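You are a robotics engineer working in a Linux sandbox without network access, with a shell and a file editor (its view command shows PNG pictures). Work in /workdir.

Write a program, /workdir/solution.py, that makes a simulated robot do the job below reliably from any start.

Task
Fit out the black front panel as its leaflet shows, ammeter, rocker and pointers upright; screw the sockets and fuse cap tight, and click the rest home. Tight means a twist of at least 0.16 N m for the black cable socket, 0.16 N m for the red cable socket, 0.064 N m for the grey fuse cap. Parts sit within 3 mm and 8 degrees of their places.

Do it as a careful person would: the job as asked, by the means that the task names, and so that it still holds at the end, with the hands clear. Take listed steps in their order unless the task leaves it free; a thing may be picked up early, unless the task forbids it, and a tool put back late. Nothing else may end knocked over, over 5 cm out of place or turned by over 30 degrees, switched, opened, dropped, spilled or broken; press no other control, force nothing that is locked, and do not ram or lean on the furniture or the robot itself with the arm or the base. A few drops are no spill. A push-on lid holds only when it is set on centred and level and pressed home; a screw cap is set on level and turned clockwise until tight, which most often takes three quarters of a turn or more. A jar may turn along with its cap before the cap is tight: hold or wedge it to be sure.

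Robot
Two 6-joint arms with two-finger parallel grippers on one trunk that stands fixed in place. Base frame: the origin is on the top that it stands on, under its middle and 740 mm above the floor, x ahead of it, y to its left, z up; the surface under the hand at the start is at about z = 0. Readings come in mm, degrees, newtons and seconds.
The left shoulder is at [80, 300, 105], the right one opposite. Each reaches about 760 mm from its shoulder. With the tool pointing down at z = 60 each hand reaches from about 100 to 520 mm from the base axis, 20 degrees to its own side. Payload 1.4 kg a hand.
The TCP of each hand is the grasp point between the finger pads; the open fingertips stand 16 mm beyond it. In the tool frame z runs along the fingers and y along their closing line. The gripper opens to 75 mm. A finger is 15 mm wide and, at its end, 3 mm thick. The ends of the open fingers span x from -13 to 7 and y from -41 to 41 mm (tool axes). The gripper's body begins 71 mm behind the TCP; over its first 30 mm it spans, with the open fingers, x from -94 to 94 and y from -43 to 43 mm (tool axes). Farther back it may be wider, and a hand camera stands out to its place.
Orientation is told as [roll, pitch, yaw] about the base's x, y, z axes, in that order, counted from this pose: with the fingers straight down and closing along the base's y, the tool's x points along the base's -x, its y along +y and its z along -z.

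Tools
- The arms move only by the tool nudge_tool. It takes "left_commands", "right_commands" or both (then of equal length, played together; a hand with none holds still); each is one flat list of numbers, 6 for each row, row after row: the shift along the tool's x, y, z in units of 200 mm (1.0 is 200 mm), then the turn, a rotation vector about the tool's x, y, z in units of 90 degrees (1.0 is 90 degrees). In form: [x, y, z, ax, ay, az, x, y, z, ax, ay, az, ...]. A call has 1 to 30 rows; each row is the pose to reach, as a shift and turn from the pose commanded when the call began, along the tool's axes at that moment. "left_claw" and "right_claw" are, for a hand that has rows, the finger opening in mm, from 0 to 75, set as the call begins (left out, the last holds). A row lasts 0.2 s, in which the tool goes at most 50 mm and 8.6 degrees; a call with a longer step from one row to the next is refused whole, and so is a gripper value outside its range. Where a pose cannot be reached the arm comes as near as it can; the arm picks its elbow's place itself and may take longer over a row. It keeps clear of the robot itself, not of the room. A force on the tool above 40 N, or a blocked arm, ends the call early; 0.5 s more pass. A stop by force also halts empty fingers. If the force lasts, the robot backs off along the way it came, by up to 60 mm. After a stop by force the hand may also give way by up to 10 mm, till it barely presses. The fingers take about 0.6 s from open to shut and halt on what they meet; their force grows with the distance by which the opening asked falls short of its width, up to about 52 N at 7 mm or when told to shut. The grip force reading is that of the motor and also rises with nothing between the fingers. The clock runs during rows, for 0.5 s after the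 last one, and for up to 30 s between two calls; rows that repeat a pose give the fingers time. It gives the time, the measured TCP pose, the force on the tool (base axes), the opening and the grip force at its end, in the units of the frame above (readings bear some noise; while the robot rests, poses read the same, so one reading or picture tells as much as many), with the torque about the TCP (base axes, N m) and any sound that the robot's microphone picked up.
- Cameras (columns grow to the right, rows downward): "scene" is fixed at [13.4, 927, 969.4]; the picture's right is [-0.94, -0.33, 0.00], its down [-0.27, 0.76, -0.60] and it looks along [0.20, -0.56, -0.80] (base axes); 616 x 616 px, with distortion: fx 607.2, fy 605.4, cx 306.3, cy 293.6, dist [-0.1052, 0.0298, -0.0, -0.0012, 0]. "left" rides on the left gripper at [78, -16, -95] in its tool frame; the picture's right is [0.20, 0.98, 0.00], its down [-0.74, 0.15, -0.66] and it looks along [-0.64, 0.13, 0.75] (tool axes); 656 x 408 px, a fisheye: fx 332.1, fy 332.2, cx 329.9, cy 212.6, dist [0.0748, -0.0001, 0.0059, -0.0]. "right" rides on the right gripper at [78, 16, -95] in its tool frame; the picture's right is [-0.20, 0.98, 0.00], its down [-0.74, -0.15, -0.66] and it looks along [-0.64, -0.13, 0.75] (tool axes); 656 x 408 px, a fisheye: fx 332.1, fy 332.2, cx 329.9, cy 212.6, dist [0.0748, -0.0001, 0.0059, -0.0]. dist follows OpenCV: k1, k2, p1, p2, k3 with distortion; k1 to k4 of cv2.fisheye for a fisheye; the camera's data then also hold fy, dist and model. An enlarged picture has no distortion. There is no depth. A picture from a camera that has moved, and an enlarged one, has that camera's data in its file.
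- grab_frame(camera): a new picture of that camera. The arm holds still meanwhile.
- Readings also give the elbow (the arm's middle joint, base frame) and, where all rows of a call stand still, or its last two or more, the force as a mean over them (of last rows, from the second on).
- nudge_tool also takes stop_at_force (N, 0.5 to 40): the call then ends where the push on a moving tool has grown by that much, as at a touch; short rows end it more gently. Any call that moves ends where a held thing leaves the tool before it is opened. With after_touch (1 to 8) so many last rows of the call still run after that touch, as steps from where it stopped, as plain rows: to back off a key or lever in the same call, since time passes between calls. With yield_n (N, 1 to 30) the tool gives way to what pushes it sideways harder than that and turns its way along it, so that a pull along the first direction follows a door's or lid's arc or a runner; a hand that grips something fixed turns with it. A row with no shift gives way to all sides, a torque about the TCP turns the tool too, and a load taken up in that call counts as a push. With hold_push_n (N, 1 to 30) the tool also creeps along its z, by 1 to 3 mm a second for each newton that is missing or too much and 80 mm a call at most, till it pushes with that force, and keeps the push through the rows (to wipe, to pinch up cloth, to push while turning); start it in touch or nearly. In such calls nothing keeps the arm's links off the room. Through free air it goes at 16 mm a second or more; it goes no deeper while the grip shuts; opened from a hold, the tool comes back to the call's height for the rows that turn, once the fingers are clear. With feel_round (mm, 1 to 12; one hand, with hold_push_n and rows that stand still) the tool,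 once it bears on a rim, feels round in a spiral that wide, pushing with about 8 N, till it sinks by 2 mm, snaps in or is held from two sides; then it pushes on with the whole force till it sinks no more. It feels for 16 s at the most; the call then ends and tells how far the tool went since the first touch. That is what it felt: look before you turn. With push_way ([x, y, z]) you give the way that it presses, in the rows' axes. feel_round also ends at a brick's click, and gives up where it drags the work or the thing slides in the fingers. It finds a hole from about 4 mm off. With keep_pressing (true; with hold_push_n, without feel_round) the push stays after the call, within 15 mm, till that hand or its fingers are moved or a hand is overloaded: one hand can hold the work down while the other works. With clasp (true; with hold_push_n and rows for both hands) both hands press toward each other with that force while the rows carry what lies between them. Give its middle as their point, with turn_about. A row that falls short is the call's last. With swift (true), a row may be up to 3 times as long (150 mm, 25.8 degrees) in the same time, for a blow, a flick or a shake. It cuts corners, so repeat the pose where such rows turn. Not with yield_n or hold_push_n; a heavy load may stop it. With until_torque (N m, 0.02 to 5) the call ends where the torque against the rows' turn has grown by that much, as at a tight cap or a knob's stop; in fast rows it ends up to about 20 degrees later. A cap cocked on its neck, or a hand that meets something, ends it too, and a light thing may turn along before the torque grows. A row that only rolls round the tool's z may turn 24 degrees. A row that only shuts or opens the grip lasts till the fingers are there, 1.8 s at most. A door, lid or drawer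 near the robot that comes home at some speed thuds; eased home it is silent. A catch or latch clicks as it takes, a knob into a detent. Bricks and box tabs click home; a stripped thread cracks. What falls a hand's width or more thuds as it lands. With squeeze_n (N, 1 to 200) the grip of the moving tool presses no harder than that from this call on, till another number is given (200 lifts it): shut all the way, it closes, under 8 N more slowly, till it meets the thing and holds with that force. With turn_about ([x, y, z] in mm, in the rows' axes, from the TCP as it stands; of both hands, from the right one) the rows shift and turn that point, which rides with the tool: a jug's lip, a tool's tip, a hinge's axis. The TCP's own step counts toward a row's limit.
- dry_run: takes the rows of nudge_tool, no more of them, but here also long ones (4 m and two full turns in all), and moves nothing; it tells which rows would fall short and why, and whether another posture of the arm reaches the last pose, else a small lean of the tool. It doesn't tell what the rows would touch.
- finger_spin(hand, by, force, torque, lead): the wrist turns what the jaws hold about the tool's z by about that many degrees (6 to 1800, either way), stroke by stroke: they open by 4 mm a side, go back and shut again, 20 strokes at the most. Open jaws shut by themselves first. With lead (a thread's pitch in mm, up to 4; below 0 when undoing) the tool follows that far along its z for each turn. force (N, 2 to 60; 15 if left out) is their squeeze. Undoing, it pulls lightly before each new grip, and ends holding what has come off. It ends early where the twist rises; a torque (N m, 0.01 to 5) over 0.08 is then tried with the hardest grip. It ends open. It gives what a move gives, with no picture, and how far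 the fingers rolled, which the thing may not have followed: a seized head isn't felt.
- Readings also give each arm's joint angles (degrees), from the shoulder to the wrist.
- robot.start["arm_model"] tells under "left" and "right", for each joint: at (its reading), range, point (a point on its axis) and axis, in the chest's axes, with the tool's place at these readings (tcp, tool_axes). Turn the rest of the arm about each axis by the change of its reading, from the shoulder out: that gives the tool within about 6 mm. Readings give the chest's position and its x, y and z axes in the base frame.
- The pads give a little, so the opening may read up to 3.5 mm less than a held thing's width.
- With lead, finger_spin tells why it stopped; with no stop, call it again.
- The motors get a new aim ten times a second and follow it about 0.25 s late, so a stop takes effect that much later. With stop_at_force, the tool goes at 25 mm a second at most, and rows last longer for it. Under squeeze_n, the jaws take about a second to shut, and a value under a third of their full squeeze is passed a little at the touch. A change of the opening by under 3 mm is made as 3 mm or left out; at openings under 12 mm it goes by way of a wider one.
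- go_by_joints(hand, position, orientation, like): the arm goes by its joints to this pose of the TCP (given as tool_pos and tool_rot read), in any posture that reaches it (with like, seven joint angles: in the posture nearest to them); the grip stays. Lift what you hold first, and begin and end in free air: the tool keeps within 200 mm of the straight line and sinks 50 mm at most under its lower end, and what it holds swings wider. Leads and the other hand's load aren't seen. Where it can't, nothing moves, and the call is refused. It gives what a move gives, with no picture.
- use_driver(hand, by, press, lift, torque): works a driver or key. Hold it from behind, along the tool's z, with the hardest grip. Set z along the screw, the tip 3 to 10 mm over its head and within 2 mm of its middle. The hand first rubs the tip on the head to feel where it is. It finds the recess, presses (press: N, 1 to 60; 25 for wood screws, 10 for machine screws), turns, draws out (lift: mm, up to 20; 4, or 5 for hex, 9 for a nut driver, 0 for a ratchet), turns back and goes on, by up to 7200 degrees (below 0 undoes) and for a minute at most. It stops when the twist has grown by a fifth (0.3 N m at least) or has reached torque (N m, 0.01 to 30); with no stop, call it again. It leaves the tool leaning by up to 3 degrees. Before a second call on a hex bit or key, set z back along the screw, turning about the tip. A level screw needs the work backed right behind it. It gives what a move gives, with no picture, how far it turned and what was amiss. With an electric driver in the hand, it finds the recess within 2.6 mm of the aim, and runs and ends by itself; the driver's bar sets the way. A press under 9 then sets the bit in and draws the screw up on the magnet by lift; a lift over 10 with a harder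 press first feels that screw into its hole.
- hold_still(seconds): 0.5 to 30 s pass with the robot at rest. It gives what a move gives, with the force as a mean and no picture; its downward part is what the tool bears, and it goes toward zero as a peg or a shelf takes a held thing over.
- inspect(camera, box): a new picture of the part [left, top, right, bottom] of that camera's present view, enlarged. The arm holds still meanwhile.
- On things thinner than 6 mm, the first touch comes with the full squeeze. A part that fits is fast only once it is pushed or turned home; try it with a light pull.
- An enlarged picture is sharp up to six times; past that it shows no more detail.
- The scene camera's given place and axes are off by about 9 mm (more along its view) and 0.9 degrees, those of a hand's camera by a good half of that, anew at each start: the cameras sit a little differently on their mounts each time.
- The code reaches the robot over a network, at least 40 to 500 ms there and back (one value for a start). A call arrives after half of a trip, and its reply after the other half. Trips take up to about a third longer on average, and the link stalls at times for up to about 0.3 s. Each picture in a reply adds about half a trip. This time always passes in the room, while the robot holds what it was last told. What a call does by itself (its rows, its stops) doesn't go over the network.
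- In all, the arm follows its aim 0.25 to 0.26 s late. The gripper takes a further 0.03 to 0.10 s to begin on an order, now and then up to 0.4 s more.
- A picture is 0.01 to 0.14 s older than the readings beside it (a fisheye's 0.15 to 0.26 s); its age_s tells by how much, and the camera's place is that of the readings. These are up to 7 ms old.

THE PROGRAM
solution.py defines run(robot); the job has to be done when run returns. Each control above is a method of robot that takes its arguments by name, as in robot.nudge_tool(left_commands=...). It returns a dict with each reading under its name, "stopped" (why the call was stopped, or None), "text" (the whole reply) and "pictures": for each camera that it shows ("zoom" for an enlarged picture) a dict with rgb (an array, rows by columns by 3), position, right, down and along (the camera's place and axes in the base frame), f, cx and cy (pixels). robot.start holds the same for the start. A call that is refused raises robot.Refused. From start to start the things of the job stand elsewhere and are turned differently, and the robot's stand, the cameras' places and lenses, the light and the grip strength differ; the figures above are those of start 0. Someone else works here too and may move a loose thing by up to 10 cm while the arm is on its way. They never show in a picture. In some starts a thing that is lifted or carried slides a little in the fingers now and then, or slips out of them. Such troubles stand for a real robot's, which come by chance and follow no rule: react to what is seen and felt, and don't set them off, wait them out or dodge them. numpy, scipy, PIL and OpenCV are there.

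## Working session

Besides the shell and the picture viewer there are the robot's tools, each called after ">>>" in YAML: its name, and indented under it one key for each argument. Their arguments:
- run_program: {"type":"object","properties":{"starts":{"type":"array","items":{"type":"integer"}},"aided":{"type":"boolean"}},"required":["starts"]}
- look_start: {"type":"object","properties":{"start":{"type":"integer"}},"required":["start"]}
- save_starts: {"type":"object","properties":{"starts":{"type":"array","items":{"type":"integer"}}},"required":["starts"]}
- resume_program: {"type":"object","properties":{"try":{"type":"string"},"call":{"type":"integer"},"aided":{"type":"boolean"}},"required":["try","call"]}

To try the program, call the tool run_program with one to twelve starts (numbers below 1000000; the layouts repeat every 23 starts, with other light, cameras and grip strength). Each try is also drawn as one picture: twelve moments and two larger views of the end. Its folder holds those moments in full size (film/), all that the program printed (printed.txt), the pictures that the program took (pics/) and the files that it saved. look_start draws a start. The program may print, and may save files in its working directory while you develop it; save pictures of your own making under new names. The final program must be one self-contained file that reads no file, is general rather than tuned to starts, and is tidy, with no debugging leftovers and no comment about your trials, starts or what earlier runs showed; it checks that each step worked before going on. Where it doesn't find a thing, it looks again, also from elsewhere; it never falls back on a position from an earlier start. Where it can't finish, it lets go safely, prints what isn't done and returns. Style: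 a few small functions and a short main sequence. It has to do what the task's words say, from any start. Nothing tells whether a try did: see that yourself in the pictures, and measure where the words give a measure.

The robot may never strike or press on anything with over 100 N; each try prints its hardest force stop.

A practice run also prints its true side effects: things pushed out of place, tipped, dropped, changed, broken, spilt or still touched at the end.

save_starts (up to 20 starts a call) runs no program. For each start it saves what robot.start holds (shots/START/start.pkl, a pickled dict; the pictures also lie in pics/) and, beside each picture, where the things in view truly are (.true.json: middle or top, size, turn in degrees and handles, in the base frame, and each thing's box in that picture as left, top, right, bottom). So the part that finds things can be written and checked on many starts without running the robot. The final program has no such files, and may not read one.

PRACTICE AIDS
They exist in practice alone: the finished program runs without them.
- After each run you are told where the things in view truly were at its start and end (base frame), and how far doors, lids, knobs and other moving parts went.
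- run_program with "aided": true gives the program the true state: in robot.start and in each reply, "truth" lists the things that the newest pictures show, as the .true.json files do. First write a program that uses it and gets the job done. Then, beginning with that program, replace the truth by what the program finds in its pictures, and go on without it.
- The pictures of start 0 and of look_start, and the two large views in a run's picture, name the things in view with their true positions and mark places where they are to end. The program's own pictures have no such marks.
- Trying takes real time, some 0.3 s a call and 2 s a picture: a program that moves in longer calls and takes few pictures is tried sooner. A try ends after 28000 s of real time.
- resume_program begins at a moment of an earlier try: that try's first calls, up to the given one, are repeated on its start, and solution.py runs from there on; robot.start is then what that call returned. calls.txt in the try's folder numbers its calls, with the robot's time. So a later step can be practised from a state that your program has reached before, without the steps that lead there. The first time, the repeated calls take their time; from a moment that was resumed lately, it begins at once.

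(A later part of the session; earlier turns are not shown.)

```bash
cd /workdir && for r in 034_start251 034_start254 034_start231 034_start245 037_start282; do echo $r; sed -n '/===== rocker/,/DONE rocker/p' runs/$r/log.txt | grep -B1 "] pressed" | grep "#" | sed -E 's/.*F (\[[^]]*\]) Tz [-0-9.]+ w ([0-9.]+) [0-9.]+/\1 \2/' | cut -c1-50 | tr '\n' '|'; echo; done
```

```text
034_start251
[-0.1, 0.8, 15.3] 0.0 |[-0.9, 1.0, 24.0] 0.0 |[-1.6, 0.1, 27.4] 0.0 |[-1.8, 1.1, 31.0] 0.0 |[-1.1, 0.4, 18.6] 0.0 |[-2.0, 0.6, 24.4] 0.0 |[-1.9, 0.4, 28.3] 0.0 |[-2.8, 0.1, 31.9] 0.0 |[0.4, 0.5, 18.8] 0.0 |[-0.2, 0.4, 24.3] 0.0 heard: snap|
034_start254
[-1.2, -1.0, 17.7] 0.4 |[-0.5, 0.9, 23.6] 0.4 |[-0.5, 0.5, 28.7] 0.4 |[-2.5, 0.0, 32.2] 0.4 |[-0.4, 0.8, 18.0] 0.0 |[-0.8, 1.2, 23.7] 0.0 |[-1.6, 0.6, 27.0] 0.0 |[-1.1, 3.2, 32.3] 0.0 heard: snap|
034_start231
[0.2, -0.4, 19.8] 0.0 |[0.0, 0.3, 25.2] 0.0 |[-0.1, 0.7, 30.0] 0.0 |[-1.7, 0.4, 32.4] 0.0 |[-0.6, 1.0, 19.0] 0.0 |[-0.8, 0.4, 24.1] 0.0 |[-1.2, 1.7, 27.8] 0.0 |[-0.1, 1.4, 31.5] 0.0 heard: snap|
034_start245
[-1.7, 0.3, 17.1] 0.0 |[-1.0, 1.1, 23.4] 0.0 |[-2.5, 1.0, 28.2] 0.0 |[-2.0, 0.7, 31.0] 0.0 |[-1.0, 0.7, 18.3] 0.0 |[-1.4, 1.3, 24.8] 0.0 heard: snap|
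037_start282
[-0.3, 0.1, 17.4] 0.0 |[-0.7, 0.4, 23.2] 0.0 |[-0.9, -0.2, 27.5] 0.0 |[-0.4, 0.6, 32.0] 0.0 heard: snap|
```

>>> run_program:
  starts: [301,302,303,304,305,306,307,308,309,310,311]

```text
start 301: the program ran to its end; ended at 1265 s after 616 calls; force stops 0; side effects: none; picture: runs/041_start301/film.png
truly, at the start (base frame, mm): panel fuse middle [161.0, 247.0, 19.0], turned -8.0 degrees; ammeter middle [459.0, 660.0, 18.0], turned -153.0 degrees; mains rocker middle [337.0, 152.0, 12.0], turned 53.0 degrees; green lamp lens middle [235.0, 505.0, 8.0], turned 95.0 degrees; yellow lamp lens middle [557.0, 190.0, 8.0], turned -82.0 degrees; black cable socket middle [306.0, 660.0, 17.0], turned 7.0 degrees; red cable socket middle [426.0, 265.0, 17.0], turned 126.0 degrees; grey fuse cap middle [181.0, 567.0, 10.0], turned -44.0 degrees; red pointer knob middle [356.0, 542.0, 11.0], turned 81.0 degrees; blue pointer knob middle [177.0, 397.0, 11.0], turned -151.0 degrees; red scrap tray middle [350.0, -390.0, 15.0], turned -90.0 degrees; red guard knob middle [270.0, -285.0, 9.0], turned 180.0 degrees; clear roller guard middle [265.0, -165.0, 6.0], turned -90.0 degrees; drive leaflet middle [629.0, -175.0, 133.0], turned -90.0 degrees; yellow roller knob middle [390.0, -5.0, 9.0], turned 180.0 degrees; worn drive roller middle [460.0, -5.0, 6.0], turned -90.0 degrees
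truly, at the end (base frame, mm): ammeter middle [443.0, 445.0, 46.0], turned -90.0 degrees; mains rocker middle [377.0, 338.0, 49.0], turned -90.0 degrees; green lamp lens middle [447.0, 378.0, 53.0], turned -120.0 degrees; yellow lamp lens middle [447.0, 336.0, 53.0], turned -90.0 degrees; black cable socket middle [300.0, 460.0, 51.0], turned 169.0 degrees; red cable socket middle [300.0, 340.0, 51.0], turned -75.0 degrees; grey fuse cap middle [300.0, 400.0, 68.0], turned 89.0 degrees; red pointer knob middle [373.0, 454.0, 63.0], turned -89.0 degrees; blue pointer knob middle [373.0, 396.0, 63.0], turned -89.0 degrees; red scrap tray middle [350.0, -390.0, 15.0], turned -90.0 degrees; red guard knob middle [270.0, -285.0, 9.0], turned 180.0 degrees; clear roller guard middle [265.0, -165.0, 6.0], turned -90.0 degrees; drive leaflet middle [629.0, -175.0, 133.0], turned -90.0 degrees; yellow roller knob middle [390.0, -5.0, 9.0], turned 180.0 degrees; worn drive roller middle [460.0, -5.0, 6.0], turned -90.0 degrees; new drive roller middle [300.0, -5.0, 6.0], turned -65.0 degrees
The panel is fitted out.

start 302: the program ran to its end; ended at 1261 s after 679 calls; force stops 0; side effects: none; picture: runs/041_start302/film.png
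truly, at the start (base frame, mm): panel fuse middle [580.0, 112.0, 19.0], turned 34.0 degrees; ammeter middle [462.0, 580.0, 18.0], turned -86.0 degrees; mains rocker middle [421.0, 135.0, 12.0], turned -70.0 degrees; green lamp lens middle [279.0, 269.0, 8.0], turned -17.0 degrees; yellow lamp lens middle [480.0, 248.0, 8.0], turned 104.0 degrees; black cable socket middle [213.0, 524.0, 17.0], turned 174.0 degrees; red cable socket middle [241.0, 183.0, 17.0], turned -133.0 degrees; grey fuse cap middle [231.0, 300.0, 10.0], turned 86.0 degrees; red pointer knob middle [394.0, 612.0, 11.0], turned 16.0 degrees; blue pointer knob middle [344.0, 175.0, 11.0], turned -94.0 degrees; red scrap tray middle [350.0, -390.0, 15.0], turned -90.0 degrees; red guard knob middle [270.0, -285.0, 9.0], turned 180.0 degrees; clear roller guard middle [265.0, -165.0, 6.0], turned -90.0 degrees; panel leaflet middle [618.0, 372.0, 133.0], turned -92.0 degrees; drive leaflet middle [629.0, -175.0, 133.0], turned -90.0 degrees; yellow roller knob middle [390.0, -5.0, 9.0], turned 180.0 degrees
truly, at the end (base frame, mm): ammeter middle [443.0, 445.0, 46.0], turned -90.0 degrees; mains rocker middle [377.0, 338.0, 49.0], turned -90.0 degrees; green lamp lens middle [447.0, 378.0, 53.0], turned 96.0 degrees; yellow lamp lens middle [447.0, 336.0, 53.0], turned 96.0 degrees; black cable socket middle [300.0, 460.0, 51.0], turned -173.0 degrees; red cable socket middle [300.0, 340.0, 51.0], turned -47.0 degrees; grey fuse cap middle [300.0, 400.0, 68.0], turned 63.0 degrees; red pointer knob middle [373.0, 454.0, 63.0], turned -89.0 degrees; blue pointer knob middle [373.0, 396.0, 63.0], turned -89.0 degrees; red scrap tray middle [350.0, -390.0, 15.0], turned -90.0 degrees; red guard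 knob middle [270.0, -285.0, 9.0], turned 180.0 degrees; clear roller guard middle [265.0, -165.0, 6.0], turned -90.0 degrees; drive leaflet middle [629.0, -175.0, 133.0], turned -90.0 degrees; yellow roller knob middle [390.0, -5.0, 9.0], turned 180.0 degrees; worn drive roller middle [460.0, -5.0, 6.0], turned -90.0 degrees; panel leaflet middle [618.0, 372.0, 133.0], turned -92.0 degrees
Setback with the fuse cap: stopped in row 15 (left hand): the held thing left the tool; the commanded pose is now the measured one
Setback with the red knob: it did not go in
The panel is fitted out.

start 303: the program ran to its end; ended at 1139 s after 596 calls; force stops 0; side effects: none; picture: runs/041_start303/film.png
truly, at the start (base frame, mm): panel fuse middle [508.0, 76.0, 19.0], turned 142.0 degrees; ammeter middle [391.0, 502.0, 18.0], turned -99.0 degrees; mains rocker middle [425.0, 218.0, 17.0], turned 105.0 degrees; green lamp lens middle [572.0, 80.0, 8.0], turned 132.0 degrees; yellow lamp lens middle [425.0, 81.0, 8.0], turned 38.0 degrees; black cable socket middle [445.0, 615.0, 17.0], turned 146.0 degrees; red cable socket middle [252.0, 122.0, 17.0], turned 89.0 degrees; grey fuse cap middle [198.0, 365.0, 10.0], turned -109.0 degrees; red pointer knob middle [231.0, 499.0, 11.0], turned -20.0 degrees; blue pointer knob middle [237.0, 200.0, 11.0], turned 25.0 degrees; red guard knob middle [270.0, -335.0, 9.0], turned 180.0 degrees; red scrap tray middle [350.0, -440.0, 15.0], turned -90.0 degrees; clear roller guard middle [265.0, -215.0, 6.0], turned -90.0 degrees; drive leaflet middle [629.0, -225.0, 133.0], turned -90.0 degrees; yellow roller knob middle [390.0, -55.0, 9.0], turned 180.0 degrees; worn drive roller middle [460.0,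 -55.0, 6.0], turned -90.0 degrees
truly, at the end (base frame, mm): ammeter middle [443.0, 395.0, 46.0], turned -90.0 degrees; mains rocker middle [377.0, 288.0, 49.0], turned -90.0 degrees; green lamp lens middle [447.0, 328.0, 53.0], turned -117.0 degrees; yellow lamp lens middle [447.0, 286.0, 53.0], turned -86.0 degrees; black cable socket middle [300.0, 410.0, 51.0], turned -134.0 degrees; red cable socket middle [300.0, 290.0, 51.0], turned -77.0 degrees; grey fuse cap middle [300.0, 350.0, 68.0], turned -20.0 degrees; red pointer knob middle [373.0, 404.0, 63.0], turned -88.0 degrees; blue pointer knob middle [373.0, 346.0, 63.0], turned -89.0 degrees; red guard knob middle [270.0, -335.0, 9.0], turned 180.0 degrees; red scrap tray middle [350.0, -440.0, 15.0], turned -90.0 degrees; clear roller guard middle [265.0, -215.0, 6.0], turned -90.0 degrees; drive leaflet middle [629.0, -225.0, 133.0], turned -90.0 degrees; yellow roller knob middle [390.0, -55.0, 9.0], turned 180.0 degrees; worn drive roller middle [460.0, -55.0, 6.0], turned -90.0 degrees; new drive roller middle [300.0, -55.0, 6.0], turned -65.0 degrees
Setback with the yellow lens: it did not go in
Setback with the fuse: it did not go in
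The panel is fitted out.

start 304: the program ran to its end; ended at 1175 s after 612 calls; force stops 0; side effects: none; picture: runs/041_start304/film.png
truly, at the start (base frame, mm): panel fuse middle [220.0, 99.0, 19.0], turned -127.0 degrees; ammeter middle [411.0, 520.0, 18.0], turned -119.0 degrees; mains rocker middle [412.0, 22.0, 12.0], turned 61.0 degrees; green lamp lens middle [384.0, 215.0, 8.0], turned -121.0 degrees; yellow lamp lens middle [256.0, 199.0, 8.0], turned 88.0 degrees; black cable socket middle [150.0, 494.0, 17.0], turned 100.0 degrees; red cable socket middle [215.0, 257.0, 17.0], turned -114.0 degrees; grey fuse cap middle [269.0, 556.0, 10.0], turned 68.0 degrees; red pointer knob middle [218.0, 344.0, 11.0], turned -173.0 degrees; blue pointer knob middle [416.0, 114.0, 11.0], turned 34.0 degrees; red guard knob middle [270.0, -335.0, 9.0], turned 180.0 degrees; red scrap tray middle [350.0, -440.0, 15.0], turned -90.0 degrees; clear roller guard middle [265.0, -215.0, 6.0], turned -90.0 degrees; panel leaflet middle [620.0, 352.0, 133.0], turned -90.0 degrees; drive leaflet middle [629.0, -225.0, 133.0], turned -90.0 degrees; yellow roller knob middle [390.0, -55.0, 9.0], turned 180.0 degrees
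truly, at the end (base frame, mm): ammeter middle [443.0, 395.0, 46.0], turned -91.0 degrees; mains rocker middle [377.0, 288.0, 49.0], turned -91.0 degrees; green lamp lens middle [447.0, 328.0, 53.0], turned -48.0 degrees; yellow lamp lens middle [447.0, 286.0, 53.0], turned -81.0 degrees; black cable socket middle [300.0, 410.0, 51.0], turned -49.0 degrees; red cable socket middle [300.0, 290.0, 51.0], turned -106.0 degrees; grey fuse cap middle [300.0, 350.0, 68.0], turned 56.0 degrees; red pointer knob middle [373.0, 404.0, 63.0], turned -90.0 degrees; blue pointer knob middle [373.0, 346.0, 63.0], turned -89.0 degrees; red guard knob middle [270.0, -335.0, 9.0], turned 180.0 degrees; red scrap tray middle [350.0, -440.0, 15.0], turned -90.0 degrees; clear roller guard middle [265.0, -215.0, 6.0], turned -90.0 degrees; drive leaflet middle [629.0, -225.0, 133.0], turned -90.0 degrees; yellow roller knob middle [390.0, -55.0, 9.0], turned 180.0 degrees; worn drive roller middle [460.0, -55.0, 6.0], turned -90.0 degrees; new drive roller middle [300.0, -55.0, 6.0], turned -65.0 degrees
The panel is fitted out.

start 305: the program ran to its end; ended at 1060 s after 575 calls; force stops 0; side effects: none; picture: runs/041_start305/film.png
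truly, at the start (base frame, mm): panel fuse middle [423.0, 182.0, 19.0], turned 101.0 degrees; ammeter middle [413.0, 582.0, 18.0], turned -57.0 degrees; mains rocker middle [460.0, 133.0, 12.0], turned 96.0 degrees; green lamp lens middle [170.0, 205.0, 8.0], turned 74.0 degrees; yellow lamp lens middle [327.0, 118.0, 8.0], turned -8.0 degrees; black cable socket middle [273.0, 544.0, 17.0], turned 150.0 degrees; red cable socket middle [295.0, 191.0, 17.0], turned -76.0 degrees; grey fuse cap middle [396.0, 657.0, 10.0], turned 169.0 degrees; red pointer knob middle [442.0, 662.0, 11.0], turned -91.0 degrees; blue pointer knob middle [172.0, 365.0, 11.0], turned -169.0 degrees; red scrap tray middle [350.0, -390.0, 15.0], turned -90.0 degrees; red guard knob middle [270.0, -285.0, 9.0], turned 180.0 degrees; clear roller guard middle [265.0, -165.0, 6.0], turned -90.0 degrees; drive leaflet middle [629.0, -175.0, 133.0], turned -90.0 degrees; yellow roller knob middle [390.0, -5.0, 9.0], turned 180.0 degrees; worn drive roller middle [460.0, -5.0, 6.0], turned -90.0 degrees
truly, at the end (base frame, mm): ammeter middle [443.0, 445.0, 46.0], turned -90.0 degrees; mains rocker middle [377.0, 338.0, 49.0], turned -92.0 degrees; green lamp lens middle [447.0, 378.0, 53.0], turned -147.0 degrees; yellow lamp lens middle [447.0, 336.0, 53.0], turned -97.0 degrees; black cable socket middle [300.0, 460.0, 51.0], turned 143.0 degrees; red cable socket middle [300.0, 340.0, 51.0], turned 103.0 degrees; grey fuse cap middle [300.0, 400.0, 68.0], turned 177.0 degrees; red pointer knob middle [373.0, 454.0, 63.0], turned -90.0 degrees; blue pointer knob middle [373.0, 396.0, 63.0], turned -92.0 degrees; red scrap tray middle [350.0, -390.0, 15.0], turned -90.0 degrees; red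 guard knob middle [270.0, -285.0, 9.0], turned 180.0 degrees; clear roller guard middle [265.0, -165.0, 6.0], turned -90.0 degrees; drive leaflet middle [629.0, -175.0, 133.0], turned -90.0 degrees; yellow roller knob middle [390.0, -5.0, 9.0], turned 180.0 degrees; panel leaflet middle [618.0, 377.0, 133.0], turned -91.0 degrees; worn drive roller middle [460.0, -5.0, 6.0], turned -90.0 degrees
Setback with the rocker: it is not fast
Setback with the red knob: the hand is held up
The panel is fitted out.

start 306: the program ran to its end; ended at 1717 s after 804 calls; force stops 0; side effects: none; picture: runs/041_start306/film.png
truly, at the start (base frame, mm): panel fuse middle [226.0, 513.0, 19.0], turned 150.0 degrees; ammeter middle [433.0, 569.0, 18.0], turned -131.0 degrees; mains rocker middle [463.0, 222.0, 12.0], turned 102.0 degrees; green lamp lens middle [183.0, 288.0, 8.0], turned -118.0 degrees; yellow lamp lens middle [291.0, 137.0, 8.0], turned -170.0 degrees; black cable socket middle [270.0, 563.0, 17.0], turned -55.0 degrees; red cable socket middle [246.0, 263.0, 17.0], turned 176.0 degrees; red pointer knob middle [315.0, 636.0, 11.0], turned -130.0 degrees; blue pointer knob middle [349.0, 164.0, 11.0], turned -49.0 degrees; red scrap tray middle [350.0, -390.0, 15.0], turned -90.0 degrees; red guard knob middle [270.0, -285.0, 9.0], turned 180.0 degrees; clear roller guard middle [265.0, -165.0, 6.0], turned -90.0 degrees; drive leaflet middle [629.0, -175.0, 133.0], turned -90.0 degrees; yellow roller knob middle [390.0, -5.0, 9.0], turned 180.0 degrees; worn drive roller middle [460.0, -5.0, 6.0], turned -90.0 degrees; new drive roller middle [300.0, -5.0, 6.0], turned -65.0 degrees
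truly, at the end (base frame, mm): ammeter middle [443.0, 445.0, 46.0], turned -90.0 degrees; mains rocker middle [377.0, 338.0, 49.0], turned -90.0 degrees; green lamp lens middle [447.0, 378.0, 53.0], turned 119.0 degrees; yellow lamp lens middle [447.0, 336.0, 53.0], turned 2.0 degrees; black cable socket middle [300.0, 460.0, 51.0], turned -103.0 degrees; red cable socket middle [300.0, 340.0, 51.0], turned 78.0 degrees; grey fuse cap middle [300.0, 400.0, 68.0], turned -176.0 degrees; red pointer knob middle [373.0, 454.0, 63.0], turned -90.0 degrees; blue pointer knob middle [373.0, 396.0, 63.0], turned -91.0 degrees; red scrap tray middle [350.0, -390.0, 15.0], turned -90.0 degrees; red guard knob middle [270.0, -285.0, 9.0], turned 180.0 degrees; clear roller guard middle [265.0, -165.0, 6.0], turned -90.0 degrees; drive leaflet middle [629.0, -175.0, 133.0], turned -90.0 degrees; yellow roller knob middle [390.0, -5.0, 9.0], turned 180.0 degrees; worn drive roller middle [460.0, -5.0, 6.0], turned -90.0 degrees; panel leaflet middle [613.0, 382.0, 133.0], turned -91.0 degrees
Setback with the ammeter: it is not where it was
Setback with the ammeter: it is not where it was
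Setback with the ammeter: it is not where it was
Setback with the ammeter: it is not to be found
Setback with the rocker: stopped in row 27 (left hand): the held thing left the tool; the commanded pose is now the measured one
Setback with the black socket: stopped in row 4 (left hand): the held thing left the tool; the commanded pose is now the measured one
The panel is fitted out.

start 307: the program ran to its end; ended at 1390 s after 767 calls; force stops 0; side effects: none; picture: runs/041_start307/film.png
truly, at the start (base frame, mm): panel fuse middle [458.0, 63.0, 19.0], turned 156.0 degrees; ammeter middle [315.0, 441.0, 18.0], turned -176.0 degrees; mains rocker middle [380.0, -15.0, 12.0], turned -166.0 degrees; green lamp lens middle [178.0, 100.0, 8.0], turned 131.0 degrees; yellow lamp lens middle [367.0, 167.0, 8.0], turned 161.0 degrees; black cable socket middle [217.0, 256.0, 17.0], turned 36.0 degrees; red cable socket middle [595.0, 26.0, 17.0], turned -66.0 degrees; grey fuse cap middle [213.0, 394.0, 10.0], turned -83.0 degrees; red pointer knob middle [213.0, 481.0, 11.0], turned 169.0 degrees; blue pointer knob middle [503.0, 13.0, 11.0], turned -162.0 degrees; clear roller guard middle [265.0, -265.0, 6.0], turned -90.0 degrees; red guard knob middle [270.0, -385.0, 9.0], turned 180.0 degrees; yellow roller knob middle [390.0, -105.0, 9.0], turned 180.0 degrees; drive leaflet middle [629.0, -275.0, 133.0], turned -90.0 degrees; red scrap tray middle [350.0, -490.0, 15.0], turned -90.0 degrees; worn drive roller middle [460.0, -105.0, 6.0], turned -90.0 degrees
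truly, at the end (base frame, mm): ammeter middle [443.0, 345.0, 46.0], turned -90.0 degrees; mains rocker middle [377.0, 238.0, 49.0], turned -91.0 degrees; green lamp lens middle [447.0, 278.0, 53.0], turned -71.0 degrees; yellow lamp lens middle [447.0, 236.0, 53.0], turned 21.0 degrees; black cable socket middle [300.0, 360.0, 51.0], turned 48.0 degrees; red cable socket middle [300.0, 240.0, 51.0], turned -128.0 degrees; grey fuse cap middle [300.0, 300.0, 68.0], turned 5.0 degrees; red pointer knob middle [373.0, 354.0, 63.0], turned -89.0 degrees; blue pointer knob middle [373.0, 296.0, 63.0], turned -89.0 degrees; clear roller guard middle [265.0, -265.0, 6.0], turned -90.0 degrees; red guard knob middle [270.0, -385.0, 9.0], turned 180.0 degrees; yellow roller knob middle [390.0, -105.0, 9.0], turned 180.0 degrees; drive leaflet middle [629.0, -275.0, 133.0], turned -90.0 degrees; red scrap tray middle [350.0, -490.0, 15.0], turned -90.0 degrees; worn drive roller middle [460.0, -105.0, 6.0], turned -90.0 degrees; new drive roller middle [300.0, -105.0, 6.0], turned -65.0 degrees
Setback with the yellow lens: the hand is held up
Setback with the yellow lens: the hand is held up
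Setback with the red socket: stopped in row 7 (left hand): the held thing left the tool; the commanded pose is now the measured one
Setback with the red knob: it did not go in
The panel is fitted out.

start 308: the program ran to its end; ended at 1054 s after 583 calls; force stops 0; side effects: none; picture: runs/041_start308/film.png
truly, at the start (base frame, mm): panel fuse middle [256.0, 136.0, 19.0], turned -143.0 degrees; ammeter middle [375.0, 604.0, 18.0], turned 145.0 degrees; mains rocker middle [489.0, 187.0, 12.0], turned 78.0 degrees; green lamp lens middle [378.0, 154.0, 8.0], turned 94.0 degrees; yellow lamp lens middle [330.0, 174.0, 8.0], turned 59.0 degrees; black cable socket middle [229.0, 659.0, 17.0], turned -80.0 degrees; red cable socket middle [418.0, 232.0, 17.0], turned -118.0 degrees; grey fuse cap middle [110.0, 664.0, 10.0], turned 85.0 degrees; red pointer knob middle [120.0, 447.0, 11.0], turned -129.0 degrees; blue pointer knob middle [327.0, 319.0, 11.0], turned 88.0 degrees; red scrap tray middle [300.0, -340.0, 15.0], turned -90.0 degrees; red guard knob middle [220.0, -235.0, 9.0], turned 180.0 degrees; panel leaflet middle [579.0, 465.0, 133.0], turned -90.0 degrees; drive leaflet middle [579.0, -125.0, 133.0], turned -90.0 degrees; worn drive roller middle [410.0, 45.0, 6.0], turned -90.0 degrees; yellow roller knob middle [340.0, 45.0, 9.0], turned 180.0 degrees
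truly, at the end (base frame, mm): ammeter middle [393.0, 495.0, 46.0], turned -90.0 degrees; mains rocker middle [327.0, 388.0, 49.0], turned -90.0 degrees; green lamp lens middle [397.0, 428.0, 53.0], turned -36.0 degrees; yellow lamp lens middle [397.0, 386.0, 53.0], turned -103.0 degrees; black cable socket middle [250.0, 510.0, 51.0], turned -89.0 degrees; red cable socket middle [250.0, 390.0, 51.0], turned -141.0 degrees; grey fuse cap middle [250.0, 450.0, 68.0], turned 84.0 degrees; red pointer knob middle [323.0, 504.0, 63.0], turned -91.0 degrees; blue pointer knob middle [323.0, 446.0, 63.0], turned -90.0 degrees; red scrap tray middle [300.0, -340.0, 15.0], turned -90.0 degrees; red guard knob middle [220.0, -235.0, 9.0], turned 180.0 degrees; drive leaflet middle [579.0, -125.0, 133.0], turned -90.0 degrees; clear roller guard middle [215.0, -115.0, 6.0], turned -90.0 degrees; yellow roller knob middle [340.0, 45.0, 9.0], turned 180.0 degrees; new drive roller middle [250.0, 45.0, 6.0], turned -65.0 degrees; worn drive roller middle [410.0, 45.0, 6.0], turned -90.0 degrees
The panel is fitted out.

start 309: the program ran to its end; ended at 1252 s after 649 calls; force stops 0; side effects: none; picture: runs/041_start309/film.png
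truly, at the start (base frame, mm): panel fuse middle [235.0, 288.0, 19.0], turned 71.0 degrees; ammeter middle [437.0, 456.0, 18.0], turned 142.0 degrees; mains rocker middle [465.0, 89.0, 12.0], turned 31.0 degrees; green lamp lens middle [588.0, 80.0, 8.0], turned -167.0 degrees; yellow lamp lens middle [373.0, 173.0, 8.0], turned -27.0 degrees; black cable socket middle [357.0, 490.0, 17.0], turned -139.0 degrees; red cable socket middle [91.0, 86.0, 17.0], turned -171.0 degrees; blue pointer knob middle [214.0, 173.0, 11.0], turned 96.0 degrees; clear roller guard middle [265.0, -265.0, 6.0], turned -90.0 degrees; red guard knob middle [270.0, -385.0, 9.0], turned 180.0 degrees; panel leaflet middle [619.0, 348.0, 133.0], turned -89.0 degrees; yellow roller knob middle [390.0, -105.0, 9.0], turned 180.0 degrees; drive leaflet middle [629.0, -275.0, 133.0], turned -90.0 degrees; red scrap tray middle [350.0, -490.0, 15.0], turned -90.0 degrees; worn drive roller middle [460.0, -105.0, 6.0], turned -90.0 degrees; new drive roller middle [300.0, -105.0, 6.0], turned -65.0 degrees
truly, at the end (base frame, mm): ammeter middle [443.0, 345.0, 46.0], turned -90.0 degrees; mains rocker middle [377.0, 238.0, 49.0], turned -91.0 degrees; green lamp lens middle [447.0, 278.0, 53.0], turned 57.0 degrees; yellow lamp lens middle [447.0, 236.0, 53.0], turned -138.0 degrees; black cable socket middle [300.0, 360.0, 51.0], turned -132.0 degrees; red cable socket middle [300.0, 240.0, 51.0], turned -170.0 degrees; grey fuse cap middle [300.0, 300.0, 68.0], turned 65.0 degrees; red pointer knob middle [373.0, 354.0, 63.0], turned -90.0 degrees; blue pointer knob middle [373.0, 296.0, 63.0], turned -89.0 degrees; clear roller guard middle [265.0, -265.0, 6.0], turned -90.0 degrees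; red guard knob middle [270.0, -385.0, 9.0], turned 180.0 degrees; yellow roller knob middle [390.0, -105.0, 9.0], turned 180.0 degrees; drive leaflet middle [629.0, -275.0, 133.0], turned -90.0 degrees; red scrap tray middle [350.0, -490.0, 15.0], turned -90.0 degrees; worn drive roller middle [460.0, -105.0, 6.0], turned -90.0 degrees; new drive roller middle [300.0, -105.0, 6.0], turned -65.0 degrees
Setback with the green lens: it did not go in
Setback with the green lens: the hand is held up
Setback with the yellow lens: it did not go in
The panel is fitted out.

start 310: the program ran to its end; ended at 1196 s after 620 calls; force stops 0; side effects: none; picture: runs/041_start310/film.png
truly, at the start (base frame, mm): panel fuse middle [460.0, 171.0, 19.0], turned -82.0 degrees; ammeter middle [406.0, 647.0, 18.0], turned -41.0 degrees; mains rocker middle [521.0, 185.0, 17.0], turned -88.0 degrees; green lamp lens middle [336.0, 251.0, 8.0], turned 156.0 degrees; yellow lamp lens middle [385.0, 322.0, 8.0], turned -18.0 degrees; black cable socket middle [147.0, 468.0, 17.0], turned -29.0 degrees; red cable socket middle [256.0, 271.0, 17.0], turned 0.0 degrees; grey fuse cap middle [498.0, 662.0, 10.0], turned -161.0 degrees; red pointer knob middle [225.0, 361.0, 11.0], turned 110.0 degrees; blue pointer knob middle [486.0, 229.0, 11.0], turned -79.0 degrees; red scrap tray middle [350.0, -340.0, 15.0], turned -90.0 degrees; red guard knob middle [270.0, -235.0, 9.0], turned 180.0 degrees; clear roller guard middle [265.0, -115.0, 6.0], turned -90.0 degrees; yellow roller knob middle [390.0, 45.0, 9.0], turned 180.0 degrees; panel leaflet middle [629.0, 465.0, 133.0], turned -90.0 degrees; worn drive roller middle [460.0, 45.0, 6.0], turned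 -90.0 degrees
truly, at the end (base frame, mm): ammeter middle [443.0, 495.0, 46.0], turned -90.0 degrees; mains rocker middle [377.0, 388.0, 49.0], turned -91.0 degrees; green lamp lens middle [447.0, 428.0, 53.0], turned 143.0 degrees; yellow lamp lens middle [447.0, 386.0, 53.0], turned -54.0 degrees; black cable socket middle [300.0, 510.0, 51.0], turned -165.0 degrees; red cable socket middle [300.0, 390.0, 51.0], turned 24.0 degrees; grey fuse cap middle [300.0, 450.0, 68.0], turned -61.0 degrees; red pointer knob middle [373.0, 504.0, 63.0], turned -90.0 degrees; blue pointer knob middle [373.0, 446.0, 63.0], turned -90.0 degrees; red scrap tray middle [350.0, -340.0, 15.0], turned -90.0 degrees; red guard knob middle [270.0, -235.0, 9.0], turned 180.0 degrees; clear roller guard middle [265.0, -115.0, 6.0], turned -90.0 degrees; drive leaflet middle [629.0, -125.0, 133.0], turned -90.0 degrees; yellow roller knob middle [390.0, 45.0, 9.0], turned 180.0 degrees; worn drive roller middle [460.0, 45.0, 6.0], turned -90.0 degrees; panel leaflet middle [629.0, 465.0, 133.0], turned -90.0 degrees
Setback with the black socket: stopped in row 4 (left hand): the held thing left the tool; the commanded pose is now the measured one
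The panel is fitted out.

start 311: the program ran to its end; ended at 1085 s after 597 calls; force stops 0; side effects: none; picture: runs/041_start311/film.png
truly, at the start (base frame, mm): panel fuse middle [487.0, 524.0, 19.0], turned 47.0 degrees; ammeter middle [455.0, 608.0, 18.0], turned -50.0 degrees; mains rocker middle [508.0, 102.0, 12.0], turned -163.0 degrees; green lamp lens middle [226.0, 260.0, 8.0], turned 166.0 degrees; yellow lamp lens middle [290.0, 119.0, 8.0], turned -161.0 degrees; black cable socket middle [194.0, 343.0, 17.0], turned -135.0 degrees; red cable socket middle [491.0, 166.0, 17.0], turned 121.0 degrees; grey fuse cap middle [249.0, 660.0, 10.0], turned -123.0 degrees; red pointer knob middle [372.0, 611.0, 11.0], turned 29.0 degrees; blue pointer knob middle [132.0, 184.0, 11.0], turned -106.0 degrees; red scrap tray middle [350.0, -390.0, 15.0], turned -90.0 degrees; red guard knob middle [270.0, -285.0, 9.0], turned 180.0 degrees; clear roller guard middle [265.0, -165.0, 6.0], turned -90.0 degrees; drive leaflet middle [629.0, -175.0, 133.0], turned -90.0 degrees; yellow roller knob middle [390.0, -5.0, 9.0], turned 180.0 degrees; worn drive roller middle [460.0, -5.0, 6.0], turned -90.0 degrees
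truly, at the end (base frame, mm): ammeter middle [443.0, 445.0, 46.0], turned -90.0 degrees; mains rocker middle [377.0, 338.0, 49.0], turned -90.0 degrees; green lamp lens middle [447.0, 378.0, 53.0], turned 96.0 degrees; yellow lamp lens middle [447.0, 336.0, 53.0], turned 151.0 degrees; black cable socket middle [300.0, 460.0, 51.0], turned 153.0 degrees; red cable socket middle [300.0, 340.0, 51.0], turned -177.0 degrees; grey fuse cap middle [300.0, 400.0, 68.0], turned -142.0 degrees; red pointer knob middle [373.0, 454.0, 63.0], turned -89.0 degrees; blue pointer knob middle [373.0, 396.0, 63.0], turned -91.0 degrees; red scrap tray middle [350.0, -390.0, 15.0], turned -90.0 degrees; red guard knob middle [270.0, -285.0, 9.0], turned 180.0 degrees; clear roller guard middle [265.0, -165.0, 6.0], turned -90.0 degrees; drive leaflet middle [629.0, -175.0, 133.0], turned -90.0 degrees; yellow roller knob middle [390.0, -5.0, 9.0], turned 180.0 degrees; worn drive roller middle [460.0, -5.0, 6.0], turned -90.0 degrees; new drive roller middle [300.0, -5.0, 6.0], turned -65.0 degrees
Setback with the green lens: it did not go in
Setback with the green lens: it did not go in
The panel is fitted out.
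```

```bash
cd /workdir/runs; ls 041_start306/pics | grep png | sed -n '20,34p' | tr '\n' ' '; cd 041_start306/pics; python3 /workdir/dev/mont.py /workdir/tmp/m1.png 3 0.6 $(ls | grep zoom.png | head -6); cd /workdir; grep -h -B3 -A8 "not where" runs/037_start282/log.txt | grep -v "#" | cut -c1-200; cat dev/match.py
```

```text
044_left.png 047_zoom.png 050_zoom.png 054_zoom.png 057_zoom.png 061_zoom.png 063_zoom.png 067_zoom.png 071_zoom.png 073_zoom.png 077_left.png 079_left.png 081_left.png 084_left.png 086_left.png [  181] shows 1.0
[  181] confirm [-12.8    4.98  -0.02] [-0.04 -0.   -1.55] 0.02 0.03
[  181] MISHAP it is not where it was
[  189] measure ammeter [('ammeter', 0.06), ('ammeter', 0.04), ('ammeter', 0.04)]
[  189] guess ammeter 0.15 [228.94 796.94  17.3 ] 1.0 90.0
[  195] measure ammeter [('ammeter', 0.09), ('ammeter', 0.07), ('fuse', 0.06)]
# ---------------------------------------------------------------- recognising parts

HUES = {"red": 2, "yellow": 46, "green": 138, "blue": 224}
PANEL_SHADE = 0.42  # how light the panel is beside the table
FLAT = np.eye(3)[:2]


def ramp(value, zero, one):
    return np.clip((value - zero) / (one - zero), 0, 1)


def colour_maps(rgb):
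    """How well each pixel, given relative to the table's colour, suits each colour's name."""
    red, green, blue = np.moveaxis(rgb, -1, 0)
    hue, top = heading((2 * red - green - blue, 1.732 * (green - blue))), rgb.max(-1)
    vivid = ramp((top - rgb.min(-1)) / (top + 0.15), 0.14, 0.3)
    maps = {name: vivid * ramp(abs(wrap(hue - own)), 32, 16) for name, own in HUES.items()}
    maps["dark"] = (1 - vivid) * ramp(top, 0.72, 0.5)
    maps["pale"] = 1 - vivid - maps["dark"]
    maps["metal"] = (1 - vivid) * ramp(top, 0.95, 0.82) * ramp(top, 0.2, 0.35)
    maps["round"] = maps["pale"] * ramp(top, 1.3, 1.15)
    return maps


def edge_maps(image, faint):
    """Two maps that hold each edge's direction, and its strength up to one."""
    dx, dy = (cv2.Sobel(image, -1, *order, scale=1 / 8) for order in ((1, 0), (0, 1)))
    power = (dx * dx + dy * dy).sum(2) + faint ** 2
    return (dx * dx - dy * dy).sum(2) / power, (2 * dx * dy).sum(2) / power


class Patch:
    """The piece of a view round a point, set square to the line of sight."""

    def __init__(self, view, point, radius):
        self.view, self.eye, sight = view, view.camera[:3, 3], point - view.camera[:3, 3]
        side = np.cross(view.camera[:3, 1], sight)
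        self.axes = np.array([a / norm(a) for a in (side, np.cross(sight, side), sight)])
        self.fine = np.clip(0.8 * view.scale(shift(*point)), 0.8, 1.6)
        self.focal, self.half = self.fine * norm(sight), int(radius * self.fine)
        pixels = view.pixels(point + grid(self.half, 0.5) / self.fine @ self.axes[:2])
        self.rgb = cv2.pyrDown(view.sample(pixels))
        self.clear = view.sample(pixels[::2, ::2], view.clear)
        ground = np.vstack([self.rgb[self.clear > 0.5], view.table])
        if view.floor < PANEL_TOP - 1:
            light = view.table * np.clip(np.percentile((ground / view.table).min(1), 65), 0.6, 1.5)
        else:
            light = np.median(ground, 0) / PANEL_SHADE
        self.rgb /= np.float32(light)
        self.colours = colour_maps(self.rgb)
        if view.floor:
            self.colours["round"][:] = 0.8
        self.edges = edge_maps(np.sqrt(self.rgb + 0.05), 0.022)

    def pixels(self, points):
        local = (points - self.eye) @ self.axes.T
        return local[..., :2] / local[..., 2:] * self.focal + self.half

    def paint(self, shape, pose):
        """A small picture of a shape, as one mask for each colour, and that picture's corner."""
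        u, level = self.pixels(apply(pose, shape.corners)), apply(inv(pose), self.eye)[2]
        corner = np.floor(u.min(0) - 4 * self.fine)
        size = np.ceil(u.max(0) + 4 * self.fine - corner).astype(int)
        names = list(dict.fromkeys(colour for colour, _ in shape.solids))
        label = np.zeros(size[::-1] * 3, np.uint8)
        for colour, points in sorted(shape.solids, key=lambda s: -abs(s[1][:, 2].mean() - level)):
            hull = np.int32(16 * (3 * (self.pixels(apply(pose, points)) - corner) + 1))
            cv2.fillConvexPoly(label, cv2.convexHull(hull), 1 + names.index(colour), shift=4)
        return {name: cv2.resize(np.float32(label == k), size, interpolation=cv2.INTER_AREA)
                for k, name in enumerate(["round", *names])}, corner

    def suits(self, shape, pose, slides):
        """How well a shape suits the patch, for each of a grid of slides from a pose."""
        masks, corner = self.paint(shape, pose)
        if max(masks["round"].shape) > len(self.rgb):
            return np.zeros(slides.shape[:2], np.float32)

        def total(image, mask):
            return cv2.matchTemplate(np.float32(image * self.clear), mask, cv2.TM_CCORR)

        def mean(found, mask, unseen):
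            spare = 0.1 * mask.sum() + 12 * self.fine
            return (found + unseen * spare) / (total(1, mask) + spare)

        drawn = edge_maps(cv2.GaussianBlur(np.dstack(list(masks.values())), (0, 0), 0.6), 0.25)
        outline = mean(sum(map(total, self.edges, drawn)), np.hypot(*drawn), 0)
        rim = cv2.dilate(1 - masks["round"], np.ones((int(7 * self.fine) | 1,) * 2))
        masks["round"] *= rim
        colours = [mean(total(self.colours[name], mask), mask, 0.6)
                   for name, mask in masks.items() if name]
        score = outline * (np.mean(colours, 0) + np.min(colours, 0)) / 2
        middle = apply(pose, shape.middle)
        places = np.float32(corner + self.pixels(middle + slides) - self.pixels(middle))
        return cv2.remap(score, places, None, cv2.INTER_NEAREST)


def grid(reach, step):
    steps = np.arange(-reach, reach + step / 2, step)
    return np.dstack(np.meshgrid(steps, steps))


def best_match(patches, shape, poses, reach, axes=FLAT):
    """The score and the pose that suit some patches best, slid from given poses along two axes.

    The patches after the first may show the shape a few millimetres off."""
    slides, best = grid(reach, 0.5) @ axes, []
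    for pose in poses:
        first, *others = (patch.suits(shape, pose, slides) for patch in patches)
        scores = np.mean([first, *(cv2.dilate(other, np.ones((17, 17))) for other in others)], 0)
        _, score, _, (column, row) = cv2.minMaxLoc(scores * (norm(slides, axis=2) <= reach))
        best.append((score, shift(*slides[row, column]) @ pose))
    return max(best, key=lambda pair: pair[0])
```

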